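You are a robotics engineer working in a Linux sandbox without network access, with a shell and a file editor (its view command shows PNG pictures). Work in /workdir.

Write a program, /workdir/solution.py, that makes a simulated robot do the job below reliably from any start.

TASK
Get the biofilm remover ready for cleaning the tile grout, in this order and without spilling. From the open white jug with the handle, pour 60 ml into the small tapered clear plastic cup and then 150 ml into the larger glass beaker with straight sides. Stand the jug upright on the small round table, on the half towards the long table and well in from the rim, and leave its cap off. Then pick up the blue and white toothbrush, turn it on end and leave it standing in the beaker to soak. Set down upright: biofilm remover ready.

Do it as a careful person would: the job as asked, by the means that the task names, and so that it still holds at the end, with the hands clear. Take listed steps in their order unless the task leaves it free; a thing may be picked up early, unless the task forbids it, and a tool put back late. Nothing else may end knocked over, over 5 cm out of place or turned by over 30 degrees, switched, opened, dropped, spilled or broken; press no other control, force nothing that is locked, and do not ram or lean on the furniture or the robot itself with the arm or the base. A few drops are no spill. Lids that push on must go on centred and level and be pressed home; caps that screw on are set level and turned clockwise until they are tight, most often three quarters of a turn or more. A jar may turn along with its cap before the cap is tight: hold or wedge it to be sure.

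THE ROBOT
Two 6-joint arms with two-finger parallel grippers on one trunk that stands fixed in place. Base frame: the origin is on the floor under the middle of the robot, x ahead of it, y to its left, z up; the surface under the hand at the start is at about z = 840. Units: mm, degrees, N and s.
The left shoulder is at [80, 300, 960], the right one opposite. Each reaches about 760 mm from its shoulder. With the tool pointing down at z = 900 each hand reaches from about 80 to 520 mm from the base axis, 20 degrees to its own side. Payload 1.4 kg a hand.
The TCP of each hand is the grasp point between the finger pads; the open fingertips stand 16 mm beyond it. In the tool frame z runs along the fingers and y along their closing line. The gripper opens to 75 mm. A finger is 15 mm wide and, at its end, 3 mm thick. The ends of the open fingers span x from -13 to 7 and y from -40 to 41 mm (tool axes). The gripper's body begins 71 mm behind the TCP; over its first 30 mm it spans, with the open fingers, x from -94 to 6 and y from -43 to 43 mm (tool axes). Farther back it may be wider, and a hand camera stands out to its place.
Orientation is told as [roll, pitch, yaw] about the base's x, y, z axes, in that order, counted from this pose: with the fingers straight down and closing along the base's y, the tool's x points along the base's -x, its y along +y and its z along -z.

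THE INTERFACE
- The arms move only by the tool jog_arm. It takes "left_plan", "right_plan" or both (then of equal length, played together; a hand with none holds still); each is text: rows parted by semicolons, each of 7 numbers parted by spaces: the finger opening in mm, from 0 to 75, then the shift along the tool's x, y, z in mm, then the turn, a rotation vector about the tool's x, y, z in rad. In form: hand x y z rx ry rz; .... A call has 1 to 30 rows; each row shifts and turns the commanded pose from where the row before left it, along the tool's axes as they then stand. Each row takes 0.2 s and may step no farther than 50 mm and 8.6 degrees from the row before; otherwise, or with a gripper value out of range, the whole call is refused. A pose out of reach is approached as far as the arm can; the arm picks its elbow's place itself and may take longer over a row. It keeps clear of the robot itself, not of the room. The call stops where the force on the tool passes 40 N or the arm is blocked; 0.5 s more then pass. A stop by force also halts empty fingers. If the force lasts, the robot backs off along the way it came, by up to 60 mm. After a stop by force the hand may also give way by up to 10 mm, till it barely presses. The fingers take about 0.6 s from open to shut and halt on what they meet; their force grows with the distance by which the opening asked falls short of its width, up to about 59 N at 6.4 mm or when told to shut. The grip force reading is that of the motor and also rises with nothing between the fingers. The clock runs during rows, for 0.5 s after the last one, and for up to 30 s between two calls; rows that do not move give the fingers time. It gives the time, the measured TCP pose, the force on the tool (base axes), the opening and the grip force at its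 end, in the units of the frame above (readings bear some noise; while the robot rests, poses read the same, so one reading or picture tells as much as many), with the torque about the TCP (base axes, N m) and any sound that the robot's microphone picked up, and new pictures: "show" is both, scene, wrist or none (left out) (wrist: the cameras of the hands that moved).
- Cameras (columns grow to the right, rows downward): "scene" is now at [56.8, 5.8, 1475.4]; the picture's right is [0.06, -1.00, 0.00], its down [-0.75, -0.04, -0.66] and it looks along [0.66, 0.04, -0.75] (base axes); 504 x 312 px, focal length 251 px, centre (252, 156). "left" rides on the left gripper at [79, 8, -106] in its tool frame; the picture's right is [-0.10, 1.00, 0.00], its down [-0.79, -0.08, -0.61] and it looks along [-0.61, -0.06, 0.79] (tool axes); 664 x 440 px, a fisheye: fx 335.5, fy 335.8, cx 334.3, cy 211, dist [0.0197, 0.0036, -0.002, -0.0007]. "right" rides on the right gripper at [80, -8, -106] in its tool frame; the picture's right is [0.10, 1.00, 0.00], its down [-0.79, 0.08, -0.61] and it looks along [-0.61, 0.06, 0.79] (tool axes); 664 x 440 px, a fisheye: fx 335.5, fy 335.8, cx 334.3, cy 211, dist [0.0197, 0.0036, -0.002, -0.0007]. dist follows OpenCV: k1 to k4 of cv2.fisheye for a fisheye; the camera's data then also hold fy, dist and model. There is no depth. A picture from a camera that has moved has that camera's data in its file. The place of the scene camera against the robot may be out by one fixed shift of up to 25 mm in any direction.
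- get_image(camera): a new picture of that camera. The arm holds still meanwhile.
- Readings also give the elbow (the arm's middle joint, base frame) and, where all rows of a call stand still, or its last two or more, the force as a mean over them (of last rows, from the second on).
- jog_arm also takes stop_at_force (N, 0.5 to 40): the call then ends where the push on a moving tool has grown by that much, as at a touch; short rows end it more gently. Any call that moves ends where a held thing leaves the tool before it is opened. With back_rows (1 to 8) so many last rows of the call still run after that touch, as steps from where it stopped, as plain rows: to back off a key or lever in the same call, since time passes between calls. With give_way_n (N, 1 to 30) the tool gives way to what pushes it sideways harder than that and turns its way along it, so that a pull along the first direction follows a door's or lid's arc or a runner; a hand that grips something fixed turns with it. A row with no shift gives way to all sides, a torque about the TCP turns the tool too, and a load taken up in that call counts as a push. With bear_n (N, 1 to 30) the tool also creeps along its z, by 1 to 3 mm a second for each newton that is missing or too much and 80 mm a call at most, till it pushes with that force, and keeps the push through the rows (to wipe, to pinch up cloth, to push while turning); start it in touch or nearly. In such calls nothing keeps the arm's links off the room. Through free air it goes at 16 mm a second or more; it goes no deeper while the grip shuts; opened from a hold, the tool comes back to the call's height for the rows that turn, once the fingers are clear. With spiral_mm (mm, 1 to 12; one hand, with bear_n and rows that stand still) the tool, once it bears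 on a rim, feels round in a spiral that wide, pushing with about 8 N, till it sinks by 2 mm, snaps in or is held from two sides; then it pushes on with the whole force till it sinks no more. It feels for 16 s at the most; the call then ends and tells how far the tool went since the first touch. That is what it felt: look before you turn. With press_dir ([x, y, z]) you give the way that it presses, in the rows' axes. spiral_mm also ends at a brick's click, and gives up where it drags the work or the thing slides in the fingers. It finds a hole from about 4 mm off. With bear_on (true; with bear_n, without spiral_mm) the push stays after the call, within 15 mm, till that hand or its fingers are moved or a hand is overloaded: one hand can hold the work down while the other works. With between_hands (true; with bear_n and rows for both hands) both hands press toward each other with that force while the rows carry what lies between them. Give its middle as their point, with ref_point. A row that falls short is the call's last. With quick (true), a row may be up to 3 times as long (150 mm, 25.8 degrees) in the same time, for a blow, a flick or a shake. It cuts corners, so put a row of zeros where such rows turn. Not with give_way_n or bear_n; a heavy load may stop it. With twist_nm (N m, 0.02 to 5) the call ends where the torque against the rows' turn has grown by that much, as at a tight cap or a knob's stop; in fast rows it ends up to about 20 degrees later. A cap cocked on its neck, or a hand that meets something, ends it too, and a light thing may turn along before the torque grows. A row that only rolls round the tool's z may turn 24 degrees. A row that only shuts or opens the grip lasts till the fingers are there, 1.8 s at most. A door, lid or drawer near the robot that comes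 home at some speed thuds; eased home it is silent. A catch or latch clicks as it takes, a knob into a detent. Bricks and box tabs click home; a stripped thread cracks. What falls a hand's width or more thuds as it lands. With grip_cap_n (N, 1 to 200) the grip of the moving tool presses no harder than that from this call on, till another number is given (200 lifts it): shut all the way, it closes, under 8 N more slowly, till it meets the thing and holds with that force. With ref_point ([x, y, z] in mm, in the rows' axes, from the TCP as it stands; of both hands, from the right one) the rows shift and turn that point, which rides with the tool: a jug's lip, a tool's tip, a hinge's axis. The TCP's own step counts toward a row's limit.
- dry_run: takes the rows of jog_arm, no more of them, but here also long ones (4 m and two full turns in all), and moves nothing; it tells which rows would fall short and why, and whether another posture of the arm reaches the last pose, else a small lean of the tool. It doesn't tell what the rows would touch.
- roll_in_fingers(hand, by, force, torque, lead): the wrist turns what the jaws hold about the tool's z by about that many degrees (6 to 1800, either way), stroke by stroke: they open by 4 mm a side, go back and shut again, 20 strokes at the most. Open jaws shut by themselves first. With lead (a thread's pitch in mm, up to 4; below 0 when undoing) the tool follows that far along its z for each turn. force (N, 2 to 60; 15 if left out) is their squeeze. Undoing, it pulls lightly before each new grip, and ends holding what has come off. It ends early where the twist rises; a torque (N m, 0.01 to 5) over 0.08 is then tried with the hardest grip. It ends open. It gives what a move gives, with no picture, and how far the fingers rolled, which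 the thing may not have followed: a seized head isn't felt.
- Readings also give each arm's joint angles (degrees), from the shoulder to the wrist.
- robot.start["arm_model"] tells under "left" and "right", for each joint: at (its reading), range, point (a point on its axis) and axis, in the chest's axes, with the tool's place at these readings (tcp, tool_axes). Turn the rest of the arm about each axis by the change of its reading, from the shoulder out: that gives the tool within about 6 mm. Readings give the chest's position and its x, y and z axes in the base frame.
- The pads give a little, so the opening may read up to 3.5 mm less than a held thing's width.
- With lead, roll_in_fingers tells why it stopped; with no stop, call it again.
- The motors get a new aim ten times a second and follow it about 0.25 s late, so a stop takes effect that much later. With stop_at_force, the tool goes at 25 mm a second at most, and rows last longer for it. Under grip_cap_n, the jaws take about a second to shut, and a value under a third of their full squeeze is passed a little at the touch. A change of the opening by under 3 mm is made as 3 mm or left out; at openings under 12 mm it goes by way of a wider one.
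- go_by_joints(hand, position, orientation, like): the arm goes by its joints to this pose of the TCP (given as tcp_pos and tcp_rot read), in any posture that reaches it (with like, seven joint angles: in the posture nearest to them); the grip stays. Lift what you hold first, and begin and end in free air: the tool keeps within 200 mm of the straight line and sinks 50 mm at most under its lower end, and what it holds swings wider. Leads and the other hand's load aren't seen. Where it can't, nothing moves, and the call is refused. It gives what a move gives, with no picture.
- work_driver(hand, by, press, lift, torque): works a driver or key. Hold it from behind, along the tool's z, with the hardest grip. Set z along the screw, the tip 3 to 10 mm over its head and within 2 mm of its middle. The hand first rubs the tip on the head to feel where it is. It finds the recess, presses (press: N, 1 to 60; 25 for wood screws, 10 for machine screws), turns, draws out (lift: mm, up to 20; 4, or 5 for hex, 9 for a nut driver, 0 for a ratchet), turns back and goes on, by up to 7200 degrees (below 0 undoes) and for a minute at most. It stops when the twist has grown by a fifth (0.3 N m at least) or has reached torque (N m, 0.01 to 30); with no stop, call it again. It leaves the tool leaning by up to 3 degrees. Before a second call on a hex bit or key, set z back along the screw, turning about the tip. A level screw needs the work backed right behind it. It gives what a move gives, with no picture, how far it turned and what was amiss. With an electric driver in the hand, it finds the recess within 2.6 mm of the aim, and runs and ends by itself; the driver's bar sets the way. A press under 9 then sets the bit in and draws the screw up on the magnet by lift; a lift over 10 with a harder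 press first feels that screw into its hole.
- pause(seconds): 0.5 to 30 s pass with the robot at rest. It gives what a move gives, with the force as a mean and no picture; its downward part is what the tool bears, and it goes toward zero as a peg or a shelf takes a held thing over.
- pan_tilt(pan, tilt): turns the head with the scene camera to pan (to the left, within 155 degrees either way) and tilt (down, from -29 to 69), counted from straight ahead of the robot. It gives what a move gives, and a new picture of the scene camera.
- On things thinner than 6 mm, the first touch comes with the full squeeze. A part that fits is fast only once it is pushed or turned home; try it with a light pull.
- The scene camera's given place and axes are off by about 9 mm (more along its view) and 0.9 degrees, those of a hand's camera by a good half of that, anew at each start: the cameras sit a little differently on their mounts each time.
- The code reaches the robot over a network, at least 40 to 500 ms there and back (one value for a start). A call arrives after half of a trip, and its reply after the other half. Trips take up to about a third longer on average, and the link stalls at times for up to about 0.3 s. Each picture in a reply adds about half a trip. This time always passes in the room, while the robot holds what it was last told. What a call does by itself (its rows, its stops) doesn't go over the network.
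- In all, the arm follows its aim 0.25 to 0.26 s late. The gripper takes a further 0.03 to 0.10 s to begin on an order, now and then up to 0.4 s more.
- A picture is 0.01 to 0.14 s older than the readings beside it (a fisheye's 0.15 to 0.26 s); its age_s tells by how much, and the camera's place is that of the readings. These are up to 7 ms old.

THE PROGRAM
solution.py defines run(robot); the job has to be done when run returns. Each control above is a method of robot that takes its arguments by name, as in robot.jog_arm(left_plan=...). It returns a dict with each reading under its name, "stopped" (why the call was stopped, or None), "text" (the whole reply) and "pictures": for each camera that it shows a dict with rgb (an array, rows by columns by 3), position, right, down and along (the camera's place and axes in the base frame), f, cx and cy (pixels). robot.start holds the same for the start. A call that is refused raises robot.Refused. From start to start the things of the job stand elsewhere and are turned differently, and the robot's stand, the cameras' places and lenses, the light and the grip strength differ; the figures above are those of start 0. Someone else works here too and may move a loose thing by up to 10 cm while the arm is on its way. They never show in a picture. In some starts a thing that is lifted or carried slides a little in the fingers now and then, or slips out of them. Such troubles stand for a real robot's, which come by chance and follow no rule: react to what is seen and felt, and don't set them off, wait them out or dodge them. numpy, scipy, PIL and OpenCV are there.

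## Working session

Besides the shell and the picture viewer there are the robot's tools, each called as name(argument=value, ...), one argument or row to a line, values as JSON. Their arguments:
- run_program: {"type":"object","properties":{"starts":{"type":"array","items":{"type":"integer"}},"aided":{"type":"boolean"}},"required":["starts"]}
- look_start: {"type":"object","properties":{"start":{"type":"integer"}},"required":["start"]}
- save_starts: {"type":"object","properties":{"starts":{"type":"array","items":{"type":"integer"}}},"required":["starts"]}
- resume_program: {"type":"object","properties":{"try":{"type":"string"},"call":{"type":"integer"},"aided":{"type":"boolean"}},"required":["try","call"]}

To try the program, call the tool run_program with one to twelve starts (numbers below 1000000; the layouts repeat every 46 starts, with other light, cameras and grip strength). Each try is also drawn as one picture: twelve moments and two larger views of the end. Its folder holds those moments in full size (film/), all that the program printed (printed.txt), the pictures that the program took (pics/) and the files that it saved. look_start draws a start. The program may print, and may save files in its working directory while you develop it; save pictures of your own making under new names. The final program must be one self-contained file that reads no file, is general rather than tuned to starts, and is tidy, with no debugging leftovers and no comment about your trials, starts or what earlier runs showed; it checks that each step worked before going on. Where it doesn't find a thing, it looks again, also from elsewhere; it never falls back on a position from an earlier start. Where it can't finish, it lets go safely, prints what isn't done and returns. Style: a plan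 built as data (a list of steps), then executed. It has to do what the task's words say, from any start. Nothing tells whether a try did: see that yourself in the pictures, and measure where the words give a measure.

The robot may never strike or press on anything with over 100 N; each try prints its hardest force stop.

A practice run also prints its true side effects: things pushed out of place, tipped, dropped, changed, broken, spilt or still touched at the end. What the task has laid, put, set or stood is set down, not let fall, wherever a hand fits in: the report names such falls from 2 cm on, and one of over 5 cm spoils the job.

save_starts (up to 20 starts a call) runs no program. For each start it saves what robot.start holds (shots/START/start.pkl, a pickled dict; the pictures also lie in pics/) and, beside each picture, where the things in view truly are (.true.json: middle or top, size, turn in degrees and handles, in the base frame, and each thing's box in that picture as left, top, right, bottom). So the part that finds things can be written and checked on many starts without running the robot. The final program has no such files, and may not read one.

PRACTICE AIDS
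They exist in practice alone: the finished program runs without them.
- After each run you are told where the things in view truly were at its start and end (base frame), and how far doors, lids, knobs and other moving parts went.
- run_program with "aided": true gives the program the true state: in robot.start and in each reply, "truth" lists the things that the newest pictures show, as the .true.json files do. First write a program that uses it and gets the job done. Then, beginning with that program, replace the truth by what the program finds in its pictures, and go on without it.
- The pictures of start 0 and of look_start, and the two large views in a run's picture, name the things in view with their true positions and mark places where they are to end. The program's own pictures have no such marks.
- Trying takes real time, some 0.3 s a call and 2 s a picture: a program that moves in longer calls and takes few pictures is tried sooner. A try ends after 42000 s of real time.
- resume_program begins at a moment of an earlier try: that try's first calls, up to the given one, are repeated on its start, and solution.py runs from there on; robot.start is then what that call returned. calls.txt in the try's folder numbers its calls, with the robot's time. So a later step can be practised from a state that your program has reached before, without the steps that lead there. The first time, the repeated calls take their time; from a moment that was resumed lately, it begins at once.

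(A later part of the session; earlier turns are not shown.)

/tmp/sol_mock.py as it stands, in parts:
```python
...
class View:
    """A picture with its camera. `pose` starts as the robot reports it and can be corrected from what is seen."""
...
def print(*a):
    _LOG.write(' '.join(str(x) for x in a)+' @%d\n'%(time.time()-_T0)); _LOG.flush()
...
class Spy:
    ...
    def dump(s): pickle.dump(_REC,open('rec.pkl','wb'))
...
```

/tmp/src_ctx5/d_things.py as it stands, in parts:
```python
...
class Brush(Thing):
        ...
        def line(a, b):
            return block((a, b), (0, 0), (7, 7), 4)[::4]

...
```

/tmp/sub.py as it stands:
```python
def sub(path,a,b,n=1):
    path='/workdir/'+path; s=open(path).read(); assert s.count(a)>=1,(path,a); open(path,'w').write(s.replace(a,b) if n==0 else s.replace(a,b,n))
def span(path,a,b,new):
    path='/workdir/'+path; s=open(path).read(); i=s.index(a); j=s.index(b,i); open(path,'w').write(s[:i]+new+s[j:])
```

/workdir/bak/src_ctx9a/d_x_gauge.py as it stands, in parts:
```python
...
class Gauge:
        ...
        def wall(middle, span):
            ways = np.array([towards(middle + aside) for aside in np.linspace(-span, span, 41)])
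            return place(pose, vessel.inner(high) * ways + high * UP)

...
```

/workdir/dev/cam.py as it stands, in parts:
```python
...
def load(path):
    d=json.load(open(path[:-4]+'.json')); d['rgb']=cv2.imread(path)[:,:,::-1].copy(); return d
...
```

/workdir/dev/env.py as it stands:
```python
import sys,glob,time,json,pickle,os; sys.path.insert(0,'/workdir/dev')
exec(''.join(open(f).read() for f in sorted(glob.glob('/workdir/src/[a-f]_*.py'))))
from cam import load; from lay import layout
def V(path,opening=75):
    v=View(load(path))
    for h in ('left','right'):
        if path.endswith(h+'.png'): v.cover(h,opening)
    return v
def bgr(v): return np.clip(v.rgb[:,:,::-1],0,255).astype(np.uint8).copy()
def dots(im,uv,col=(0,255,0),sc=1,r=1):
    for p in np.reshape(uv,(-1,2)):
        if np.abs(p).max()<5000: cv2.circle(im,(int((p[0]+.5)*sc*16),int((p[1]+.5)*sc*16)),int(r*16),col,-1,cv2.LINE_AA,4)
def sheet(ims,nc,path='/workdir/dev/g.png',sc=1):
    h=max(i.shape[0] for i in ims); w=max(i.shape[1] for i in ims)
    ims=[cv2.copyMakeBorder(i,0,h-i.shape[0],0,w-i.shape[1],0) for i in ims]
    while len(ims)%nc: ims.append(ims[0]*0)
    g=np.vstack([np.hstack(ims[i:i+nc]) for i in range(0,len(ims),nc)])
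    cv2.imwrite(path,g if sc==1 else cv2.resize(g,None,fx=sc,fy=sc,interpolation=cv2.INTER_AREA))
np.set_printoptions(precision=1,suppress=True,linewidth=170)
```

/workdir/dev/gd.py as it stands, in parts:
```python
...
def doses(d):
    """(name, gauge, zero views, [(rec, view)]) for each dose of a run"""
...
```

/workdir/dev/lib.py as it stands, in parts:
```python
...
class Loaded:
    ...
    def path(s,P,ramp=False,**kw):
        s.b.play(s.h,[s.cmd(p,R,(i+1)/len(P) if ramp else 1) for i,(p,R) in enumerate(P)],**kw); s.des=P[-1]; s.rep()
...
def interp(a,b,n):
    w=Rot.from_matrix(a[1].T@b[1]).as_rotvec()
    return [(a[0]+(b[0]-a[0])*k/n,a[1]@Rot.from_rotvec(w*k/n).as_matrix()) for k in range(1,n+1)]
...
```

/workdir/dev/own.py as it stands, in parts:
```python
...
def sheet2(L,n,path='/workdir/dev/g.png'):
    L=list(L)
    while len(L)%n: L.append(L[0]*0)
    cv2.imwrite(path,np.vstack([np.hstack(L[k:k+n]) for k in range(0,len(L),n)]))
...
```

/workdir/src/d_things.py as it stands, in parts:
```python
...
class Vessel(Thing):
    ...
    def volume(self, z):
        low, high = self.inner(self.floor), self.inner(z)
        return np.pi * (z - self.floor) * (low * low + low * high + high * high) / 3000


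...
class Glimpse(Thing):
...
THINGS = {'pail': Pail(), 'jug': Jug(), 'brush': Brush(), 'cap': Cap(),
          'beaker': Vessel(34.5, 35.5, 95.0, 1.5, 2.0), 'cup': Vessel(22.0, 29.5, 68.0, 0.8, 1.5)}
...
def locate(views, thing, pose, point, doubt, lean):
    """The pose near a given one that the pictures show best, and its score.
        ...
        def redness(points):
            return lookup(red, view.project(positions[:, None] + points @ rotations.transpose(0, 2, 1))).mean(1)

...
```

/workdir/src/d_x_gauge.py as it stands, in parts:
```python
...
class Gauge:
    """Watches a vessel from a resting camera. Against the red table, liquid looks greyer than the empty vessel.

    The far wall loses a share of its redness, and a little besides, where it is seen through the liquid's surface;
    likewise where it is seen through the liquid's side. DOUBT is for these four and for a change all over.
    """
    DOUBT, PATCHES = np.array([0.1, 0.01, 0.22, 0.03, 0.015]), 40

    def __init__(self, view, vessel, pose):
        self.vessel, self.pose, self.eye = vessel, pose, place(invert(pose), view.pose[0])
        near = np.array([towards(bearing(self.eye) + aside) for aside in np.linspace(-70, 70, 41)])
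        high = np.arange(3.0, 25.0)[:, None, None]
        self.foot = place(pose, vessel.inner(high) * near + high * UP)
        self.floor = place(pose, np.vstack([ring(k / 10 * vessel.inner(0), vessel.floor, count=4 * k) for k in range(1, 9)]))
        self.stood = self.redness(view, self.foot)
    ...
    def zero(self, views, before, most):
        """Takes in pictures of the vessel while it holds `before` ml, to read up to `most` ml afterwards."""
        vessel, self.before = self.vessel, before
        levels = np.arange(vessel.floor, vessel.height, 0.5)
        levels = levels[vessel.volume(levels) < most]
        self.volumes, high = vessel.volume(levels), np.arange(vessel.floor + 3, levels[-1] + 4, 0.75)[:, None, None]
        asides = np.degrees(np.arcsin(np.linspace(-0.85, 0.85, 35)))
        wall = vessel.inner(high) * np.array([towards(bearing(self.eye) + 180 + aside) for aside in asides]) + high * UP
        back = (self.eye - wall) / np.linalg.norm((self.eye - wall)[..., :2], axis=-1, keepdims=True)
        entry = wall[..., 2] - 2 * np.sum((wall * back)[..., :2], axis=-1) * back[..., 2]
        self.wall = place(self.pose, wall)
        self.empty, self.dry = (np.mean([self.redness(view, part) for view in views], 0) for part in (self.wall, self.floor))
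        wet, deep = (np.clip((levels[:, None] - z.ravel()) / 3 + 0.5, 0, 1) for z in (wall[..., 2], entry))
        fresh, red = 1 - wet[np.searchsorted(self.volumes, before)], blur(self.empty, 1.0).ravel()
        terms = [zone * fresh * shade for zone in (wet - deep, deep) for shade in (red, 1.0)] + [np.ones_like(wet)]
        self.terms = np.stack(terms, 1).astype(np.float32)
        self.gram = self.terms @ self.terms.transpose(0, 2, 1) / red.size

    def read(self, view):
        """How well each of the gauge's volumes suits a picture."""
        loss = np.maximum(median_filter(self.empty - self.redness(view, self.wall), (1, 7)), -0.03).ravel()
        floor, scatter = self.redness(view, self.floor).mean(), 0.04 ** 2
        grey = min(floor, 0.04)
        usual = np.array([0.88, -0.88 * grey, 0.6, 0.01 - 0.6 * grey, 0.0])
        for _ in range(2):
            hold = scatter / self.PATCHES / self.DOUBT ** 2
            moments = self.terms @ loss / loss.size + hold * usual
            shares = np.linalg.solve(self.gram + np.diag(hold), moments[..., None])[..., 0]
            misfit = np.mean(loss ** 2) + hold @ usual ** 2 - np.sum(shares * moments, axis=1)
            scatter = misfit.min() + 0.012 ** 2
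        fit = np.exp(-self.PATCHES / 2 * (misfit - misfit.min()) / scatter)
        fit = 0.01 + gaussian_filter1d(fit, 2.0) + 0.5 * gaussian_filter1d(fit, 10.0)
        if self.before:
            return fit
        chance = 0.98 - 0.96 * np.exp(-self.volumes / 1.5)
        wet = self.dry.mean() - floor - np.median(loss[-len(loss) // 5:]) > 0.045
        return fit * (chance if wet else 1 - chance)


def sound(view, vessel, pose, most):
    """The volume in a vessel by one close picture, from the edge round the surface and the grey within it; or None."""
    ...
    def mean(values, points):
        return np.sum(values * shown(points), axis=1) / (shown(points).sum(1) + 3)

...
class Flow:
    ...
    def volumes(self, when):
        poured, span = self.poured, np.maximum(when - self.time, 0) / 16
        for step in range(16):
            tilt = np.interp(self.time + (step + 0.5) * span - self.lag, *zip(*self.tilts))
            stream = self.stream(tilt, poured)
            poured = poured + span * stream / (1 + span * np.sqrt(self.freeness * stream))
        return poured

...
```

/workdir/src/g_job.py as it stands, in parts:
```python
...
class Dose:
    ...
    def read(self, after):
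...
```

View /workdir/dev/g.png

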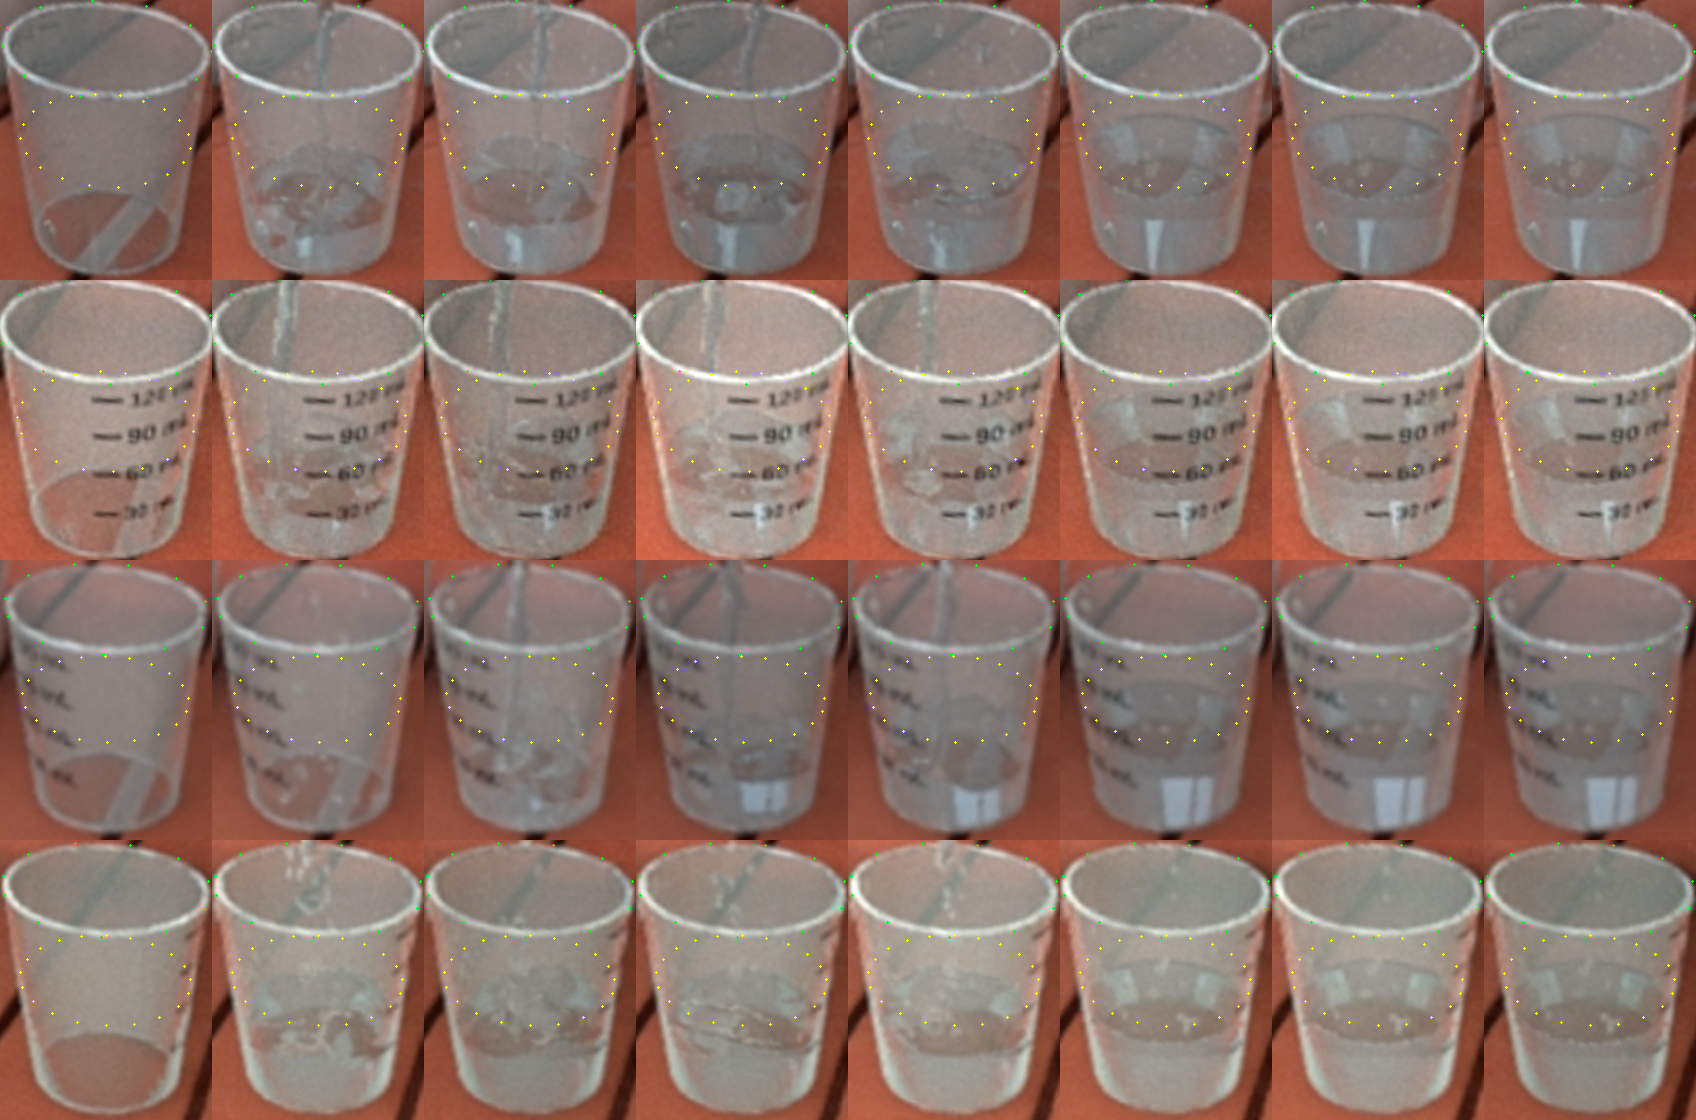

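```bash
cd /workdir; cat > dev/t_g35.py <<'EOF'
exec(open('/workdir/dev/amounts2.py').read().rsplit('\nif __name__',1)[0])
C=pickle.load(open('/tmp/c34.pkl','rb')); L=[]; T={'336':49,'342':47,'350':43.5,'301':45}
for d,name,lefts,pose in C:
    if name!='cup': continue
    vs=[V(p,16) for p in lefts]; ves=THINGS[name]
    g=Gauge(vs[1],ves,pose); g.zero(vs[1:4],0.0,95)
    lv=np.interp(T[d[-3:]],ves.volume(np.arange(90.)),np.arange(90.))
    print(d,'level',lv,'floor',ves.floor)
    for v in [None]+vs[-6:-3]+vs[-1:]:
        m=g.empty if v is None else g.empty-g.redness(v,g.wall)
        im=cv2.applyColorMap(np.clip((m[::-1]+.08)/(.4 if v is None else .25)*255,0,255).astype(np.uint8),cv2.COLORMAP_JET); im=cv2.resize(im,None,fx=7,fy=5,interpolation=cv2.INTER_NEAREST)
        y=int(im.shape[0]-((lv-ves.floor-3)/.75+.5)*5); cv2.line(im,(0,y),(20,y),(255,255,255),2); L.append(cv2.copyMakeBorder(im,3,3,3,3,0))
    print(' empty',(g.empty.mean(1)[::3]*100)); print(' loss',(m.mean(1)[::3]*100)); print(' z',np.arange(ves.floor+3,90,.75)[:len(m)][::3])
sheet2(L,5)
EOF
time python3 dev/t_g35.py; sed -n '/^class Vessel/,/^class /p' src/d_things.py | head -70
```

```text
034_start336 level 31.40572886097741 floor 1.5
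 empty [10.9 12.2 12.5 12.6 12.6 12.5 12.5 12.1 11.9 11.9 11.6 11.1 10.7  9.9  6.4  4.5  7.   7.7  7.1  6.2  5.7  5.6  5.6  6.2]
 loss [ 1.7  2.4  2.3  3.1  6.2  8.5  8.9  8.7  8.7  9.5 10.1  8.   3.   0.4  0.1  0.4  1.4  1.6  1.4  1.3  1.6  2.2  2.2  2. ]
 z [ 4.5  6.8  9.  11.2 13.5 15.8 18.  20.2 22.5 24.8 27.  29.2 31.5 33.8 36.  38.2 40.5 42.8 45.  47.2 49.5 51.8 54.  56.2]
034_start342 level 30.322452779402667 floor 1.5
 empty [14.4 15.3 15.  14.7 14.9 14.1 14.  14.  13.6 13.3 13.6 12.9 12.2  9.1  8.3 10.6 11.4 11.7 11.9 12.4 12.6 12.5 12.5 12.5]
 loss [-1.9 -1.  -1.1 -0.1  2.5  4.4  4.9  6.2  6.6  6.8  8.   6.5  2.6  0.6  0.6  0.8  0.2  0.5  0.3  0.3  0.4  0.9  1.   1.4]
 z [ 4.5  6.8  9.  11.2 13.5 15.8 18.  20.2 22.5 24.8 27.  29.2 31.5 33.8 36.  38.2 40.5 42.8 45.  47.2 49.5 51.8 54.  56.2]
034_start350 level 28.403123812294734 floor 1.5
 empty [ 8.6  9.8  9.8  9.6  9.3  9.   8.8  8.9  8.9  8.7  8.6  8.2  7.7  7.5  7.2  5.1  3.7  5.9  8.   9.3 10.5 11.7 13.2 15. ]
 loss [-0.9 -0.6 -0.5  0.2  2.9  5.2  6.2  7.1  7.6  7.3  5.9  2.4  0.5  0.4  0.1 -0.4  0.2  0.6 -0.3 -0.3  0.1  0.2  0.5  0.9]
 z [ 4.5  6.8  9.  11.2 13.5 15.8 18.  20.2 22.5 24.8 27.  29.2 31.5 33.8 36.  38.2 40.5 42.8 45.  47.2 49.5 51.8 54.  56.2]
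034_start301 level 29.229607721826156 floor 1.5
 empty [10.8 12.  11.9 11.4 10.9 10.7 10.5 10.2  9.9  9.7  9.2  8.6  8.   7.7  6.7  4.7  5.2  6.2  6.3  5.9  5.8  5.9  5.6  5.8]
 loss [-3.2 -2.4 -3.1 -2.7  1.8  5.6  6.6  6.8  7.5  7.9  6.6  2.4  0.6  0.7  0.6  0.4  1.1  2.1  2.9  2.9  2.6  2.9  2.4  2.6]
 z [ 4.5  6.8  9.  11.2 13.5 15.8 18.  20.2 22.5 24.8 27.  29.2 31.5 33.8 36.  38.2 40.5 42.8 45.  47.2 49.5 51.8 54.  56.2]
class Vessel(Thing):
    """A clear round vessel; its rim and foot both show all round."""
    sure, step = 0.2, 4.0

    def __init__(self, foot, rim, height, wall, floor):
        self.foot, self.radius, self.height, self.wall, self.floor = foot, rim, height, wall, floor
        self.rim, self.base = loop(ring(rim, height, count=32)), loop(ring(foot, 1.0, count=20))
        self.posts = [(0, rim + 1.5, height)]

    def outline(self, eye):
        sides = cone_sides(eye, 0, (self.foot, 2), (self.radius - 0.8, self.height - 2), 4.5)
        return np.vstack([self.rim, self.base, sides])

    def marks(self, eye):
        return [('red', np.vstack([ring(self.foot / 2, 0, count=4), [[0, 0, self.height / 3]]]), -0.15)]

    def inner(self, z):
        return self.foot + (self.radius - 0.8 - self.foot) * z / self.height - self.wall

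    def volume(self, z):
        low, high = self.inner(self.floor), self.inner(z)
        return np.pi * (z - self.floor) * (low * low + low * high + high * high) / 3000


class Pail(Thing):
real	0m2.305s
user	0m2.233s
sys	0m0.260s
```

View /workdir/dev/g.png

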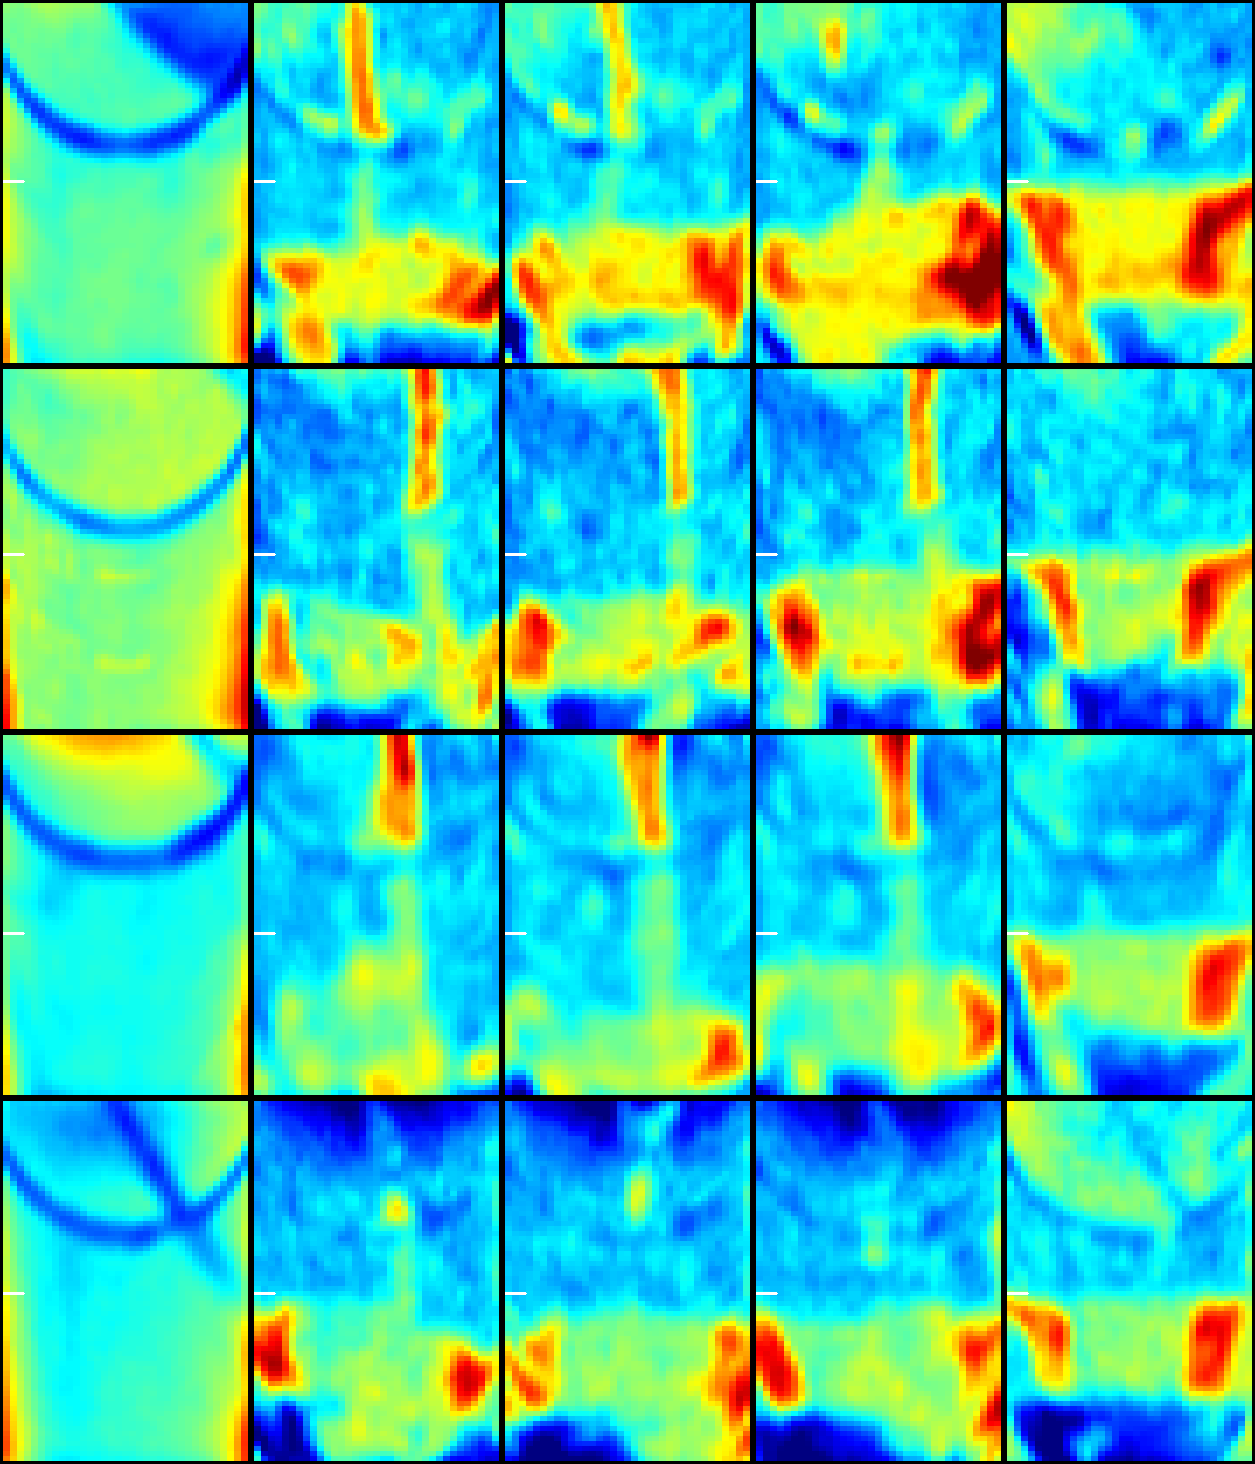

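```bash
cd /workdir; cat dev/t_sound0.py; cat dev/sbase.py; cat dev/t_sound3.py; ls -la /tmp/*.pkl
```

```text
exec(open('/workdir/dev/own.py').read().rsplit("if __name__",1)[0])
out=[]
for p in ('026','027','028','029','032','033'):
  for d in sorted(glob.glob(f'/workdir/runs/{p}_start*')):
    d=os.path.basename(d)
    if not os.path.exists(f'/workdir/runs/{d}/rec.pkl'): continue
    for o in doses(d):
        B,A=own_views(d,o)
        if not A: continue
        v=A[0]; pose,sc=locate([v],o['vessel'],o['pose'],np.array([0,0,40.]),6,1.2)
        v.fields={}; b=B[-2] if len(B)>1 else B[-1]; b.fields={}
        for w in (v,b): w.rgb=w.rgb.astype(np.uint8)
        out.append(dict(run=d,name=o['name'],known=o['pose'],pose=pose,sc=sc,view=vars(v),before=vars(b),est=o['reads'][-1][0]['dose']['poured']))
pickle.dump(out,open('/tmp/sound.pkl','wb')); print(len(out),[(o['run'][1:3]+o['run'][9:],o['name'][0],round(o['sc'],2)) for o in out])
exec(open('/workdir/dev/own.py').read().rsplit("if __name__",1)[0])
def mkview(d):
    v=View.__new__(View); vars(v).update(d); v.rgb=v.rgb.astype(np.float32); v.fields={}; return v
S=pickle.load(open('/tmp/sound.pkl','rb'))
def upcrop2(ves,pose,v,size=260,mls=(),gain=1.25,outline=False):
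    a,b=v.project(pose[0]),v.project(place(pose,[0,0,ves.height])); c=(a+b)/2; u=(b-a); L=np.linalg.norm(u); u/=L
    sc=size*.68/L; A=sc*np.array([[-u[1],u[0]],[-u[0],-u[1]]]); M=np.c_[A,np.array([size*.38,size/2])-A@c]
    im=cv2.warpAffine(np.clip(v.rgb[:,:,::-1]*gain,0,255).astype(np.uint8),M,(int(size*.76),size),flags=cv2.INTER_CUBIC)
    def put(P,col):
        for p in v.project(place(pose,P)): cv2.circle(im,tuple((M@np.r_[p,1]).round().astype(int)),1,col,-1)
    for ml in mls:
        z=np.interp(ml,ves.volume(np.arange(90.)),np.arange(90.)); put(ring(ves.inner(z),z,count=14),(0,255,255))
    if outline: put(np.vstack([ves.rim[::3,:3],ves.base[::3,:3]]),(0,255,0))
    return im
exec(open('/workdir/dev/sbase.py').read())
for name in('cup','beaker'):
  out=[]
  for o in S:
    if o['name']==name:
        v=mkview(o['view']); ves=THINGS[name]; t=time.process_time(); r=sound(v,ves,o['known']); p=o['pose']; eye=place(invert(p),v.pose[0])
        foot=(lookup(v.open,v.project(place(p,facing(ves.base,eye)[:,:3])))>.9).mean(); rim=(lookup(v.open,v.project(place(p,ves.rim[:,:3])))>.9).mean()
        e=sound(mkview(o['before']),ves,o['known'])
        out.append('%s/%s %.0f>%s f%.1f r%.1f%s'%(o['run'][1:3],o['run'][9:],o['est'],r and round(r),foot,rim,'' if e is None else ' EMPTY READS %.0f'%e))
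  print(' | '.join(out),'cpu %.1f'%(time.process_time()-t))
-rw-r--r-- 1 agent agent     77261 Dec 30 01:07 /tmp/bf2.pkl
-rw-r--r-- 1 agent agent  98188594 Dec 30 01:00 /tmp/brushset.pkl
-rw-r--r-- 1 agent agent      8368 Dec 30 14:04 /tmp/c34.pkl
-rw-r--r-- 1 agent agent 168329806 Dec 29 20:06 /tmp/calviews.pkl
-rw-r--r-- 1 agent agent 548456108 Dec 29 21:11 /tmp/jugdata.pkl
-rw-r--r-- 1 agent agent       268 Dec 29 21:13 /tmp/jugp.pkl
-rw-r--r-- 1 agent agent    420642 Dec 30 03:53 /tmp/lead.pkl
-rw-r--r-- 1 agent agent     84524 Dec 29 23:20 /tmp/pailviews.pkl
-rw-r--r-- 1 agent agent 257867418 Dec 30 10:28 /tmp/sound.pkl
-rw-r--r-- 1 agent agent     11441 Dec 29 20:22 /tmp/travel.pkl
-rw-r--r-- 1 agent agent    109728 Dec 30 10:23 /tmp/wc1.pkl
-rw-r--r-- 1 agent agent    200256 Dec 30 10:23 /tmp/wc2.pkl
```

```bash
cd /workdir; cat > dev/t_gz0.py <<'EOF'
# caches gauge inputs of every recorded dose: /tmp/gz.pkl
exec(open('/workdir/dev/amounts2.py').read().rsplit('\nif __name__',1)[0])
def mkview(d):
    v=View.__new__(View); vars(v).update(d); v.rgb=v.rgb.astype(np.float32); v.fields={}; return v
TR={}
for o in pickle.load(open('/tmp/sound.pkl','rb')): TR[o['run'],o['name']]=sound(mkview(o['view']),THINGS[o['name']],o['known'],200 if o['name']=='beaker' else 110)
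out=[]
def add(run,name,first,zero,reads,pose,true):
    ves=THINGS[name]; g=Gauge(first,ves,pose); g.zero(zero,0.0,1.25*(60 if name=='cup' else 150)+20)
    out.append(dict(run=run,name=name,pose=pose,eye=g.eye,empty=g.empty,dry=g.dry,true=true,reads=[(g.redness(v,g.wall),g.redness(v,g.floor)) for v in reads],old=[int(g.volumes[g.read(v).argmax()]) for v in reads]))
for p in ('026','027','028','029','032','033'):
  for d in sorted(glob.glob(f'/workdir/runs/{p}_start*')):
    d=os.path.basename(d)
    if not os.path.exists(f'/workdir/runs/{d}/rec.pkl'): continue
    for o in doses(d):
        pose=locate([o['zero'][0]],o['vessel'],o['pose'],np.array([0,0,40.]),3,0.5)[0]
        add(d,o['name'],o['zero'][0],o['zero'],[v for r,v in o['reads']],pose,TR.get((d,o['name'])))
T={'336cup':49,'342cup':47,'350cup':43.5,'301cup':45,'336beaker':143,'342beaker':152,'350beaker':123,'301beaker':150}
for d,name,lefts,pose in pickle.load(open('/tmp/c34.pkl','rb')):
    vs=[V(p,16) for p in lefts]; add(d,name,vs[1],vs[1:4],vs[4:],pose,T[d[-3:]+name])
pickle.dump(out,open('/tmp/gz.pkl','wb')); print(len(out))
EOF
time python3 dev/t_gz0.py
cat > /tmp/e3.py <<'EOF'
exec(open('/tmp/sub.py').read())
p='src/d_x_gauge.py'
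sub(p,"""    likewise where it is seen through the liquid's side. DOUBT is for these four and for a change all over.
    \"\"\"
    DOUBT, PATCHES = np.array([0.1, 0.01, 0.22, 0.03, 0.015]), 40""","""    likewise where the surface bends the view down onto the floor, and where the wall is seen through the liquid's side.
    DOUBT is for these six and for a change all over.
    \"\"\"
    DOUBT, PATCHES = np.array([0.1, 0.01, 0.3, 0.03, 0.22, 0.03, 0.015]), 40""")
sub(p,"""        fresh, red =""","""        slope = back[..., 2].ravel()
        sinks = slope / np.sqrt(1.33 ** 2 * (1 + slope ** 2) - 1)
        low = np.clip((levels[:, None] - sinks * (levels[:, None] - vessel.floor) - wall[..., 2].ravel()) / 3 + 0.5, deep, wet)
        fresh, red =""")
sub(p,"for zone in (wet - deep, deep) for","for zone in (wet - low, low - deep, deep) for")
sub(p,"usual = np.array([0.88, -0.88 * grey, 0.6,","usual = np.array([0.88, -0.88 * grey, 0.25, 0.0, 0.6,")
EOF
cp src/d_x_gauge.py bak/d_x_gauge_17a.py; python3 /tmp/e3.py
cat > dev/t_gz1.py <<'EOF'
exec(open('/workdir/dev/env.py').read())
G=pickle.load(open('/tmp/gz.pkl','rb'))
class FV: pass
def mk(o):
    g=Gauge.__new__(Gauge); g.vessel,g.pose,g.eye=THINGS[o['name']],o['pose'],o['eye']; g.floor=None
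    g.redness=lambda v,p: v[1] if p is None else v[0]
    g.zero([(o['empty'],o['dry'])],0.0,1.25*(60 if o['name']=='cup' else 150)+20); return g
if __name__=='__main__':
  for name in ('cup','beaker'):
    E=[]
    for o in G:
        if o['name']!=name: continue
        g=mk(o); new=[int(g.volumes[g.read(v).argmax()]) for v in o['reads']]
        if o['true']: E.append((o['old'][-1]-o['true'],new[-1]-o['true']))
        if len(sys.argv)>1 and name in sys.argv: print(o['run'][1:3]+o['run'][9:],'dip %.0f'%math.degrees(math.atan2(o['eye'][2]-25,np.hypot(*o['eye'][:2]))),o['true'] and round(o['true']),'|',*o['old'][-10:],'|',*new[-10:])
    E=np.array(E); print(name,len(E),'median',np.median(E,0),'mad',np.median(np.abs(E),0),'>8:',(np.abs(E)>8).sum(0))
EOF
python3 dev/t_gz1.py cup beaker
```

```text
71
261 dip 24 None | 0 0 0 0 0 0 0 | 0 0 0 0 0 0 0
2612 dip 25 45 | 0 0 2 9 32 31 80 51 51 51 | 0 0 3 9 27 30 34 48 47 47
2619 dip 20 None | 59 59 59 69 77 85 89 94 94 91 | 60 60 60 70 77 85 89 94 94 91
2626 dip 24 55 | 36 38 50 50 49 50 51 57 56 55 | 36 38 48 48 48 48 51 56 56 55
265 dip 20 None | 0 0 0 0 0 0 0 0 0 0 | 0 0 0 0 0 0 0 0 0 0
271 dip 26 67 | 0 2 4 2 2 2 51 65 65 65 | 0 2 4 13 14 2 48 62 61 61
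2716 dip 14 58 | 37 40 40 40 43 43 45 58 58 56 | 37 39 40 40 41 43 45 59 59 57
2734 dip 26 57 | 3 34 51 51 51 54 56 59 59 57 | 3 34 49 49 49 52 54 58 58 56
2744 dip 25 62 | 43 50 55 55 55 55 55 63 63 62 | 44 49 55 55 55 55 55 63 63 62
276 dip 21 58 | 51 50 50 50 55 54 55 57 57 57 | 50 50 50 50 54 53 53 55 55 55
32101 dip 27 None | 11 10 30 51 51 51 57 62 62 62 | 10 9 26 49 49 49 55 61 61 61
32105 dip 24 59 | 47 52 56 56 56 56 58 61 59 59 | 47 53 56 56 56 56 58 60 59 58
32119 dip 21 67 | 47 49 54 55 54 55 56 57 56 62 | 47 50 54 55 54 55 58 66 55 67
32122 dip 24 58 | 38 40 40 43 46 49 51 58 58 58 | 35 40 40 43 46 49 51 56 56 56
32125 dip 26 60 | 42 49 46 55 49 52 57 62 63 63 | 42 48 47 53 50 51 56 59 59 58
32131 dip 29 None | 44 41 46 42 50 49 47 61 61 61 | 40 39 40 40 45 45 44 57 57 58
32135 dip 29 58 | 0 4 5 2 2 55 64 63 64 | 0 4 5 2 37 46 60 60 60
3292 dip 22 55 | 47 53 54 54 54 54 54 60 59 59 | 47 54 52 52 52 52 52 58 58 58
3294 dip 25 60 | 0 0 22 51 52 52 51 61 61 60 | 0 0 21 50 50 50 50 58 58 57
3295 dip 28 55 | 0 2 2 22 25 2 49 57 57 57 | 0 2 2 19 22 23 44 52 53 53
3299 dip 30 55 | 0 2 2 2 40 51 60 59 60 | 0 2 2 2 31 51 57 57 57
33200 dip 22 44 | 4 2 19 71 71 71 70 70 70 70 | 4 2 18 70 70 71 70 70 71 70
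33204 dip 20 21 | 0 0 27 65 24 24 | 0 0 27 21 21 21
33208 dip 16 60 | 21 24 23 33 40 40 51 38 38 57 | 20 23 24 33 42 53 56 59 60 59
33212 dip 28 44 | 0 94 94 67 68 67 | 0 94 80 57 58 55
33216 dip 19 56 | 0 4 2 11 11 30 34 54 54 72 | 0 5 2 11 11 30 34 73 74 73
33220 dip 24 55 | 39 43 49 45 48 49 47 55 55 54 | 39 42 48 43 48 49 47 54 54 54
33224 dip 32 40 | 0 0 70 18 26 41 61 61 62 | 0 0 71 18 25 69 63 63 63
33228 dip 23 61 | 51 56 51 53 57 55 58 61 61 60 | 51 56 51 53 56 55 58 60 60 60
33232 dip 24 63 | 41 42 54 55 55 54 54 61 61 61 | 41 42 52 52 52 52 52 59 59 59
33236 dip 25 51 | 9 11 19 21 37 40 42 55 56 55 | 9 10 18 18 36 40 42 53 53 53
33240 dip 32 60 | 0 0 2 2 52 63 64 63 | 0 0 2 11 39 57 57 57
33244 dip 16 86 | 66 40 40 72 40 39 80 89 90 90 | 66 71 71 71 40 40 80 89 90 90
34336 dip 35 49 | 0 2 22 27 33 37 46 51 51 51 | 0 2 22 24 30 35 40 47 47 48
34342 dip 37 47 | 0 2 2 2 31 35 63 72 73 73 | 0 2 2 27 28 33 39 48 48 49
34350 dip 33 44 | 0 0 13 22 42 62 62 62 | 0 0 14 22 31 43 43 43
34301 dip 35 45 | 51 31 52 51 54 45 56 68 67 68 | 27 30 34 36 53 37 40 44 43 43
cup 32 median [ 2.6 -0.5] mad [3.2 2. ] >8: [7 4]
2619 dip 21 None | 66 92 104 106 109 116 125 140 140 140 | 66 92 104 106 109 116 126 140 140 140
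2626 dip 27 None | 109 118 126 130 133 138 142 154 154 154 | 109 120 126 130 133 138 142 154 154 154
271 dip 27 137 | 132 128 128 128 137 140 140 145 145 144 | 132 128 128 128 137 140 140 145 145 144
2716 dip 17 142 | 80 66 99 108 116 125 135 142 142 142 | 80 66 99 108 116 125 135 142 142 142
2734 dip 23 139 | 46 44 75 75 87 113 123 140 140 140 | 44 42 75 75 89 114 123 140 140 140
2744 dip 23 144 | 44 65 68 113 109 118 123 147 147 147 | 44 68 70 114 111 120 123 149 147 149
276 dip 23 None | 56 94 97 111 116 121 130 145 147 147 | 56 95 101 111 118 121 130 147 147 147
32101 dip 24 143 | 92 89 87 92 89 92 130 144 144 144 | 92 90 87 92 90 92 132 144 144 144
32105 dip 21 151 | 94 101 106 114 118 126 137 149 149 149 | 95 101 106 116 120 128 138 149 149 149
32119 dip 23 154 | 108 114 120 120 126 132 137 150 150 150 | 113 116 121 121 128 133 137 150 150 150
32122 dip 20 154 | 125 130 133 137 138 140 144 156 152 154 | 125 130 133 137 138 138 144 156 154 154
32125 dip 22 155 | 106 116 123 128 135 145 149 0 156 0 | 108 116 123 128 135 145 147 0 156 0
32131 dip 24 156 | 113 114 121 128 132 142 145 163 163 161 | 113 116 123 130 132 142 145 163 163 161
32135 dip 18 150 | 116 125 126 132 137 142 142 159 157 157 | 118 125 126 132 137 142 142 159 157 157
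3292 dip 23 159 | 125 130 133 137 140 140 145 152 152 152 | 126 130 133 138 140 140 145 152 152 152
3294 dip 23 144 | 102 135 135 135 135 142 145 150 150 150 | 104 135 135 135 135 142 145 150 150 152
3295 dip 21 117 | 61 66 54 77 85 120 128 140 140 138 | 61 66 54 80 87 121 128 140 140 138
3299 dip 20 150 | 125 133 135 138 144 144 150 152 152 152 | 126 133 135 138 145 144 152 152 152 152
33200 dip 23 142 | 92 58 133 108 120 121 126 149 145 145 | 92 58 111 111 121 123 128 149 145 145
33204 dip 23 154 | 126 130 133 137 137 145 144 157 157 157 | 126 130 133 137 138 145 144 157 157 157
33208 dip 16 142 | 104 109 118 125 135 140 147 150 150 150 | 104 109 120 125 135 140 147 150 150 150
33212 dip 22 147 | 116 126 128 135 135 142 150 150 150 150 | 116 126 128 135 137 142 150 150 150 150
33216 dip 22 148 | 114 120 128 132 135 138 145 150 149 150 | 116 120 128 132 135 138 145 150 149 150
33220 dip 22 139 | 82 78 82 120 116 123 132 144 144 144 | 82 80 83 121 118 125 132 144 144 144
33224 dip 20 148 | 125 126 133 135 137 138 142 154 149 150 | 125 128 133 135 137 138 142 154 150 150
33228 dip 21 152 | 27 68 71 102 114 121 126 152 152 152 | 27 70 73 106 118 123 128 152 152 154
33232 dip 25 149 | 137 144 145 144 145 147 149 152 152 147 | 137 144 145 144 145 147 149 152 152 147
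33236 dip 23 151 | 102 113 121 123 128 132 135 156 154 154 | 104 114 121 125 128 132 137 156 156 154
33240 dip 23 None | 109 114 118 128 128 130 135 154 156 152 | 111 116 121 128 130 130 137 154 156 154
33244 dip 21 148 | 90 99 108 111 116 118 126 140 140 140 | 90 101 109 111 116 118 126 140 140 140
34336 dip 22 143 | 11 46 66 73 82 113 123 145 145 145 | 46 44 68 73 83 114 125 145 145 145
34342 dip 22 152 | 121 120 123 126 130 135 140 154 154 154 | 121 120 125 126 130 135 140 154 154 154
34350 dip 19 123 | 0 0 0 71 132 125 121 121 | 0 0 0 71 132 125 123 123
34301 dip 22 150 | 108 120 123 125 130 133 135 154 154 152 | 113 121 123 125 130 133 137 154 154 152
beaker 30 median [2.  2.1] mad [2.7 2.8] >8: [3 3]
real	1m7.794s
user	1m2.910s
sys	0m3.485s
```

```bash
cd /workdir; sed -n '/^class Pail/,/^class [A-OQ-Z]/p' src/d_things.py | head -40; grep -n "def posts_of" -A8 src/*.py; grep -n "def room" -A14 src/*.py; sed -n '/^class Stance/,/^class Pour/p' src/e_plan.py; sed -n '/^def plan_pours/,/^def [a-z]/p' src/e_plan.py
python3 - <<'EOF'
import pickle,glob,os
for d in sorted(glob.glob('/workdir/runs/03[0-2]_*')+glob.glob('/workdir/runs/02[6-9]_*')):
    p=d+'/rec.pkl'
    if not os.path.exists(p): continue
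    R=pickle.load(open(p,'rb')); out=[]
    for r in R:
        for t in r.get('truth') or []:
            if t['name']=='pail handle':
                last=t
                a=[v for k,v in t.items() if k in('angle','turned','value','at','opened')]
                if a and abs(a[0])>1: out.append((r['n'],round(a[0],1),r['stack'][-4:]))
    if out: print(d[-12:],out[:3])
print(last)
EOF
```

```text
class Pail(Thing):
    posts, sure, step = [(0, 116, 190)], 0.42, 12.0
    lid, base = loop(ring(106, 188.5, count=48), 14), loop(ring(89, 1, count=40), 14)
    bands = np.vstack([loop(ring(radius, z, count=48), 14) for radius, z in ((106, 156), (102, 137))])

    def outline(self, eye):
        top = self.lid if eye[2] > 210 else facing(self.lid, eye)
        return np.vstack([top, facing(self.bands, eye), facing(self.base, eye),
                          cone_sides(eye, 0, (90, 4), (99, 128), 10)])

    def marks(self, eye):
        return [('pale', np.vstack([ring(90, 182), ring(80, 110), ring(75, 15)]), 0.3)]

    def room(self, points):
        """Least distance from the tapering pail of points in its frame."""
        radius = np.interp(points[:, 2], [0, 125, 150], [90, 100, 108])
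        return np.min(np.maximum(np.hypot(points[:, 0], points[:, 1]) - radius, points[:, 2] - 190))


class Cap(Thing):
src/d_things.py:209:def posts_of(name, pose):
src/d_things.py-210-    return [(*place(pose, [x, 0, 0])[:2], radius, height) for x, radius, height in THINGS[name].posts]
src/d_things.py-211-
src/d_things.py-212-
src/d_things.py-213-# ---------------------------------------------------------------- finding things
src/d_things.py-214-
src/d_things.py-215-def edge_along(view, uv, onward, sigma):
src/d_things.py-216-    """How clearly an edge runs from each pixel position towards another."""
src/d_things.py-217-    way, edges = unit(onward - uv), lookup(view.edges(sigma), uv)
src/b_geo.py:76:def room(points, posts):
src/b_geo.py-77-    """Least distance of the points from the posts, sideways or above."""
src/b_geo.py-78-    posts = np.reshape(posts, (-1, 4))
src/b_geo.py-79-    beside = np.hypot(points[:, :1] - posts[:, 0], points[:, 1:2] - posts[:, 1]) - posts[:, 2]
src/b_geo.py-80-    return np.min(np.maximum(beside, points[:, 2:] - TABLE - posts[:, 3]), initial=300.0)
src/b_geo.py-81-
src/b_geo.py-82-
src/b_geo.py-83-def within(points, posts):
src/b_geo.py-84-    """Whether each point lies in one of the posts."""
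src/b_geo.py-85-    posts, high = np.reshape(posts, (-1, 4)), points[..., 2:] - TABLE
src/b_geo.py-86-    near = np.linalg.norm(points[..., None, :2] - posts[:, :2], axis=-1) < posts[:, 2]
src/b_geo.py-87-    return np.any(near & (high > 0) & (high < posts[:, 3]), axis=-1)
src/b_geo.py-88-
src/b_geo.py-89-
src/b_geo.py-90-def shifted(pose, by):
--
src/d_things.py:113:    def room(self, points):
src/d_things.py-114-        """Least distance from the tapering pail of points in its frame."""
src/d_things.py-115-        radius = np.interp(points[:, 2], [0, 125, 150], [90, 100, 108])
src/d_things.py-116-        return np.min(np.maximum(np.hypot(points[:, 0], points[:, 1]) - radius, points[:, 2] - 190))
src/d_things.py-117-
src/d_things.py-118-
src/d_things.py-119-class Cap(Thing):
src/d_things.py-120-    posts, sure, weight = [(0, 22, 22)], 0.35, 0.5
src/d_things.py-121-
src/d_things.py-122-    def marks(self, eye):
src/d_things.py-123-        return [('yellow', np.vstack([ring(17, 21), ring(8, 21)]), 0.7), ('yellow', ring(32, 16), -0.7)]
src/d_things.py-124-
src/d_things.py-125-
src/d_things.py-126-class Jug(Thing):
src/d_things.py-127-    round, posts, sure, step = False, [(-34, 37, 190), (0, 34, 190), (34, 37, 196)], 0.55, 12.0
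class Stance:
    """The jug by the place of its lip, its heading, the side that it tips to (from the spout) and its tilt."""

    def __init__(self, lip, heading, side, tilt):
        self.lip, self.heading, self.side, self.tilt = np.array(lip, float), heading, side, tilt

    def but(self, **changes):
        return Stance(**{**vars(self), **changes})

    def toward(self, other, share):
        return Stance(**{k: v + share * (getattr(other, k) - v) for k, v in vars(self).items()})

    def pose(self):
        rot = rz(self.heading + self.side) @ ry(self.tilt) @ rz(-self.side)
        return self.lip - rot @ lip_on_jug(self.side), rot

    def raised(self, by):
        return self.but(lip=self.lip + by * UP)


def lip_on_jug(side):
    return NECK + NECK_RADIUS * towards(side)


def upright(jug, side):
    """The stance of an upright jug."""
    return Stance(place(jug, lip_on_jug(side)), heading_of(jug), side, 0.0)


def beside(stance):
    """The upright jug where a tilted one has its body."""
    return upright((on_table(place(stance.pose(), [0, 0, 70])), rz(stance.heading)), stance.side)


class Site:
    """What the held jug has to keep clear of: the low things, which it is lifted over, and the pail."""

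    def __init__(self, places, arm, grip):
        self.arm, self.grip, self.cloud = arm, grip, np.vstack([JUG_CLOUD, place(grip, HAND_CLOUD)])
        self.pail = places['pail'][0]
        self.low = [post for name in places if name not in ('pail', 'jug') for post in posts_of(name, places[name])]

    def spare(self, stance):
        return ease('right', self.arm.as_read(compose(stance.pose(), self.grip)))

    def free(self, stance):
        return THINGS['pail'].room(place(stance.pose(), self.cloud) - self.pail)

    def cleared(self, stance, margin):
        """A stance raised to clear the low things by a margin, which grows with the distance from the lip."""
        points = place(stance.pose(), self.cloud)
        margins = margin + 0.055 * np.linalg.norm(points - stance.lip, axis=1)
        return stance.raised(max(0.0, lift(points, self.low, margins, margins)))

    def carry(self, start, goal):
        """Stances from one to another, lifted so that the whole way between them is clear; None if there is none."""
        legs = int(max(np.linalg.norm((goal.lip - start.lip)[:2]) / 90, abs(goal.heading - start.heading) / 25,
                       abs(goal.tilt - start.tilt) / 22)) + 1
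        wanted = max(0.0, min(12.0, self.free(start) - 3, self.free(goal) - 3))
        reach = np.clip(min(self.spare(start), self.spare(goal)) - 15, -25.0, 0.0)
        best = min(reach, -15.0), None
        for detour in (0, 30, 60, 90, 120):
            fine = []
            for share in np.linspace(0, 1, 4 * legs + 1):
                stance = start.toward(goal, share)
                stance = stance.but(lip=stance.lip - detour * math.sin(math.pi * share) * towards(radial(stance.lip)))
                fine.append(stance.raised(TABLE - place(stance.pose(), self.cloud)[:, 2].min()))
            lifts = [max(38.0, lift(place(stance.pose(), self.cloud), self.low, 22.0, 28.0)) for stance in fine]
            way = [fine[k].raised(max(lifts[max(0, k - 4):k + 5])) for k in range(0, len(fine), 4)]
            between = [way[k // 4].toward(way[min(legs, k // 4 + 1)], k % 4 / 4) for k in range(1, len(fine))]
            if min(map(self.free, between)) > wanted:
                best = max(best, (min(map(self.spare, way)), way), key=lambda one: one[0])
                if best[0] > reach:
                    break
        return best[1]


class Pour:
def plan_pours(site, name, vessel):
    """Cost and way of the pours that clear everything, the lowest and roomiest first.

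    Where the arm cannot bring the lip over the vessel's middle, the pours fall a little short of it.
    """
    ahead, found = radial(vessel), []
    others = [post for post in site.low if np.hypot(*(post[:2] - vessel[:2])) > 20]
    for side in range(30, 101, 5):
        for heading in ahead + np.arange(-51, 45, 3):
            rough = Stance(on_table(vessel, 115), heading, side, 48 + 0.3 * side)
            if site.spare(rough) > -28 and site.free(rough) > -25:
                pour = Pour(site, name, vessel, heading, side)
                short = 1.2 * max(0.0, 1 - min(map(site.spare, pour.stances()[1:])))
                if short:
                    pour = Pour(site, name, vessel - short * towards(ahead - 25), heading, side)
                stances = pour.stances()[1:]
                spare, free = min(map(site.spare, stances)), min(map(site.free, stances))
                if short < 24 and spare > -3 and free > 3:
                    slack = min(room(place(stance.pose(), site.cloud), others) for stance in stances)
                    found.append((pour.lip[2] - TABLE + 0.3 * abs(90 - side) + 0.1 * abs(heading - ahead) + short * (3 + short / 4)
                                  + (max(0, 20 - free) ** 2 + max(0, 16 - spare) ** 2) / 8 + max(0, 28 - slack) ** 2 / 16, pour))
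    return sorted(found, key=lambda one: one[0])


def watching(eye, azimuth, dip, rolled):
{'name': 'pail handle', 'centre': [759.0, -270.0, 912.0], 'handles': [[748.0, -281.0, 901.0]], 'moves': 'turns', 'axis': [-0.7, 0.72, 0.0], 'pivot': [827.0, -204.0, 980.0], 'now': -0.0, 'shut_open': [0.0, 251.0]}
```

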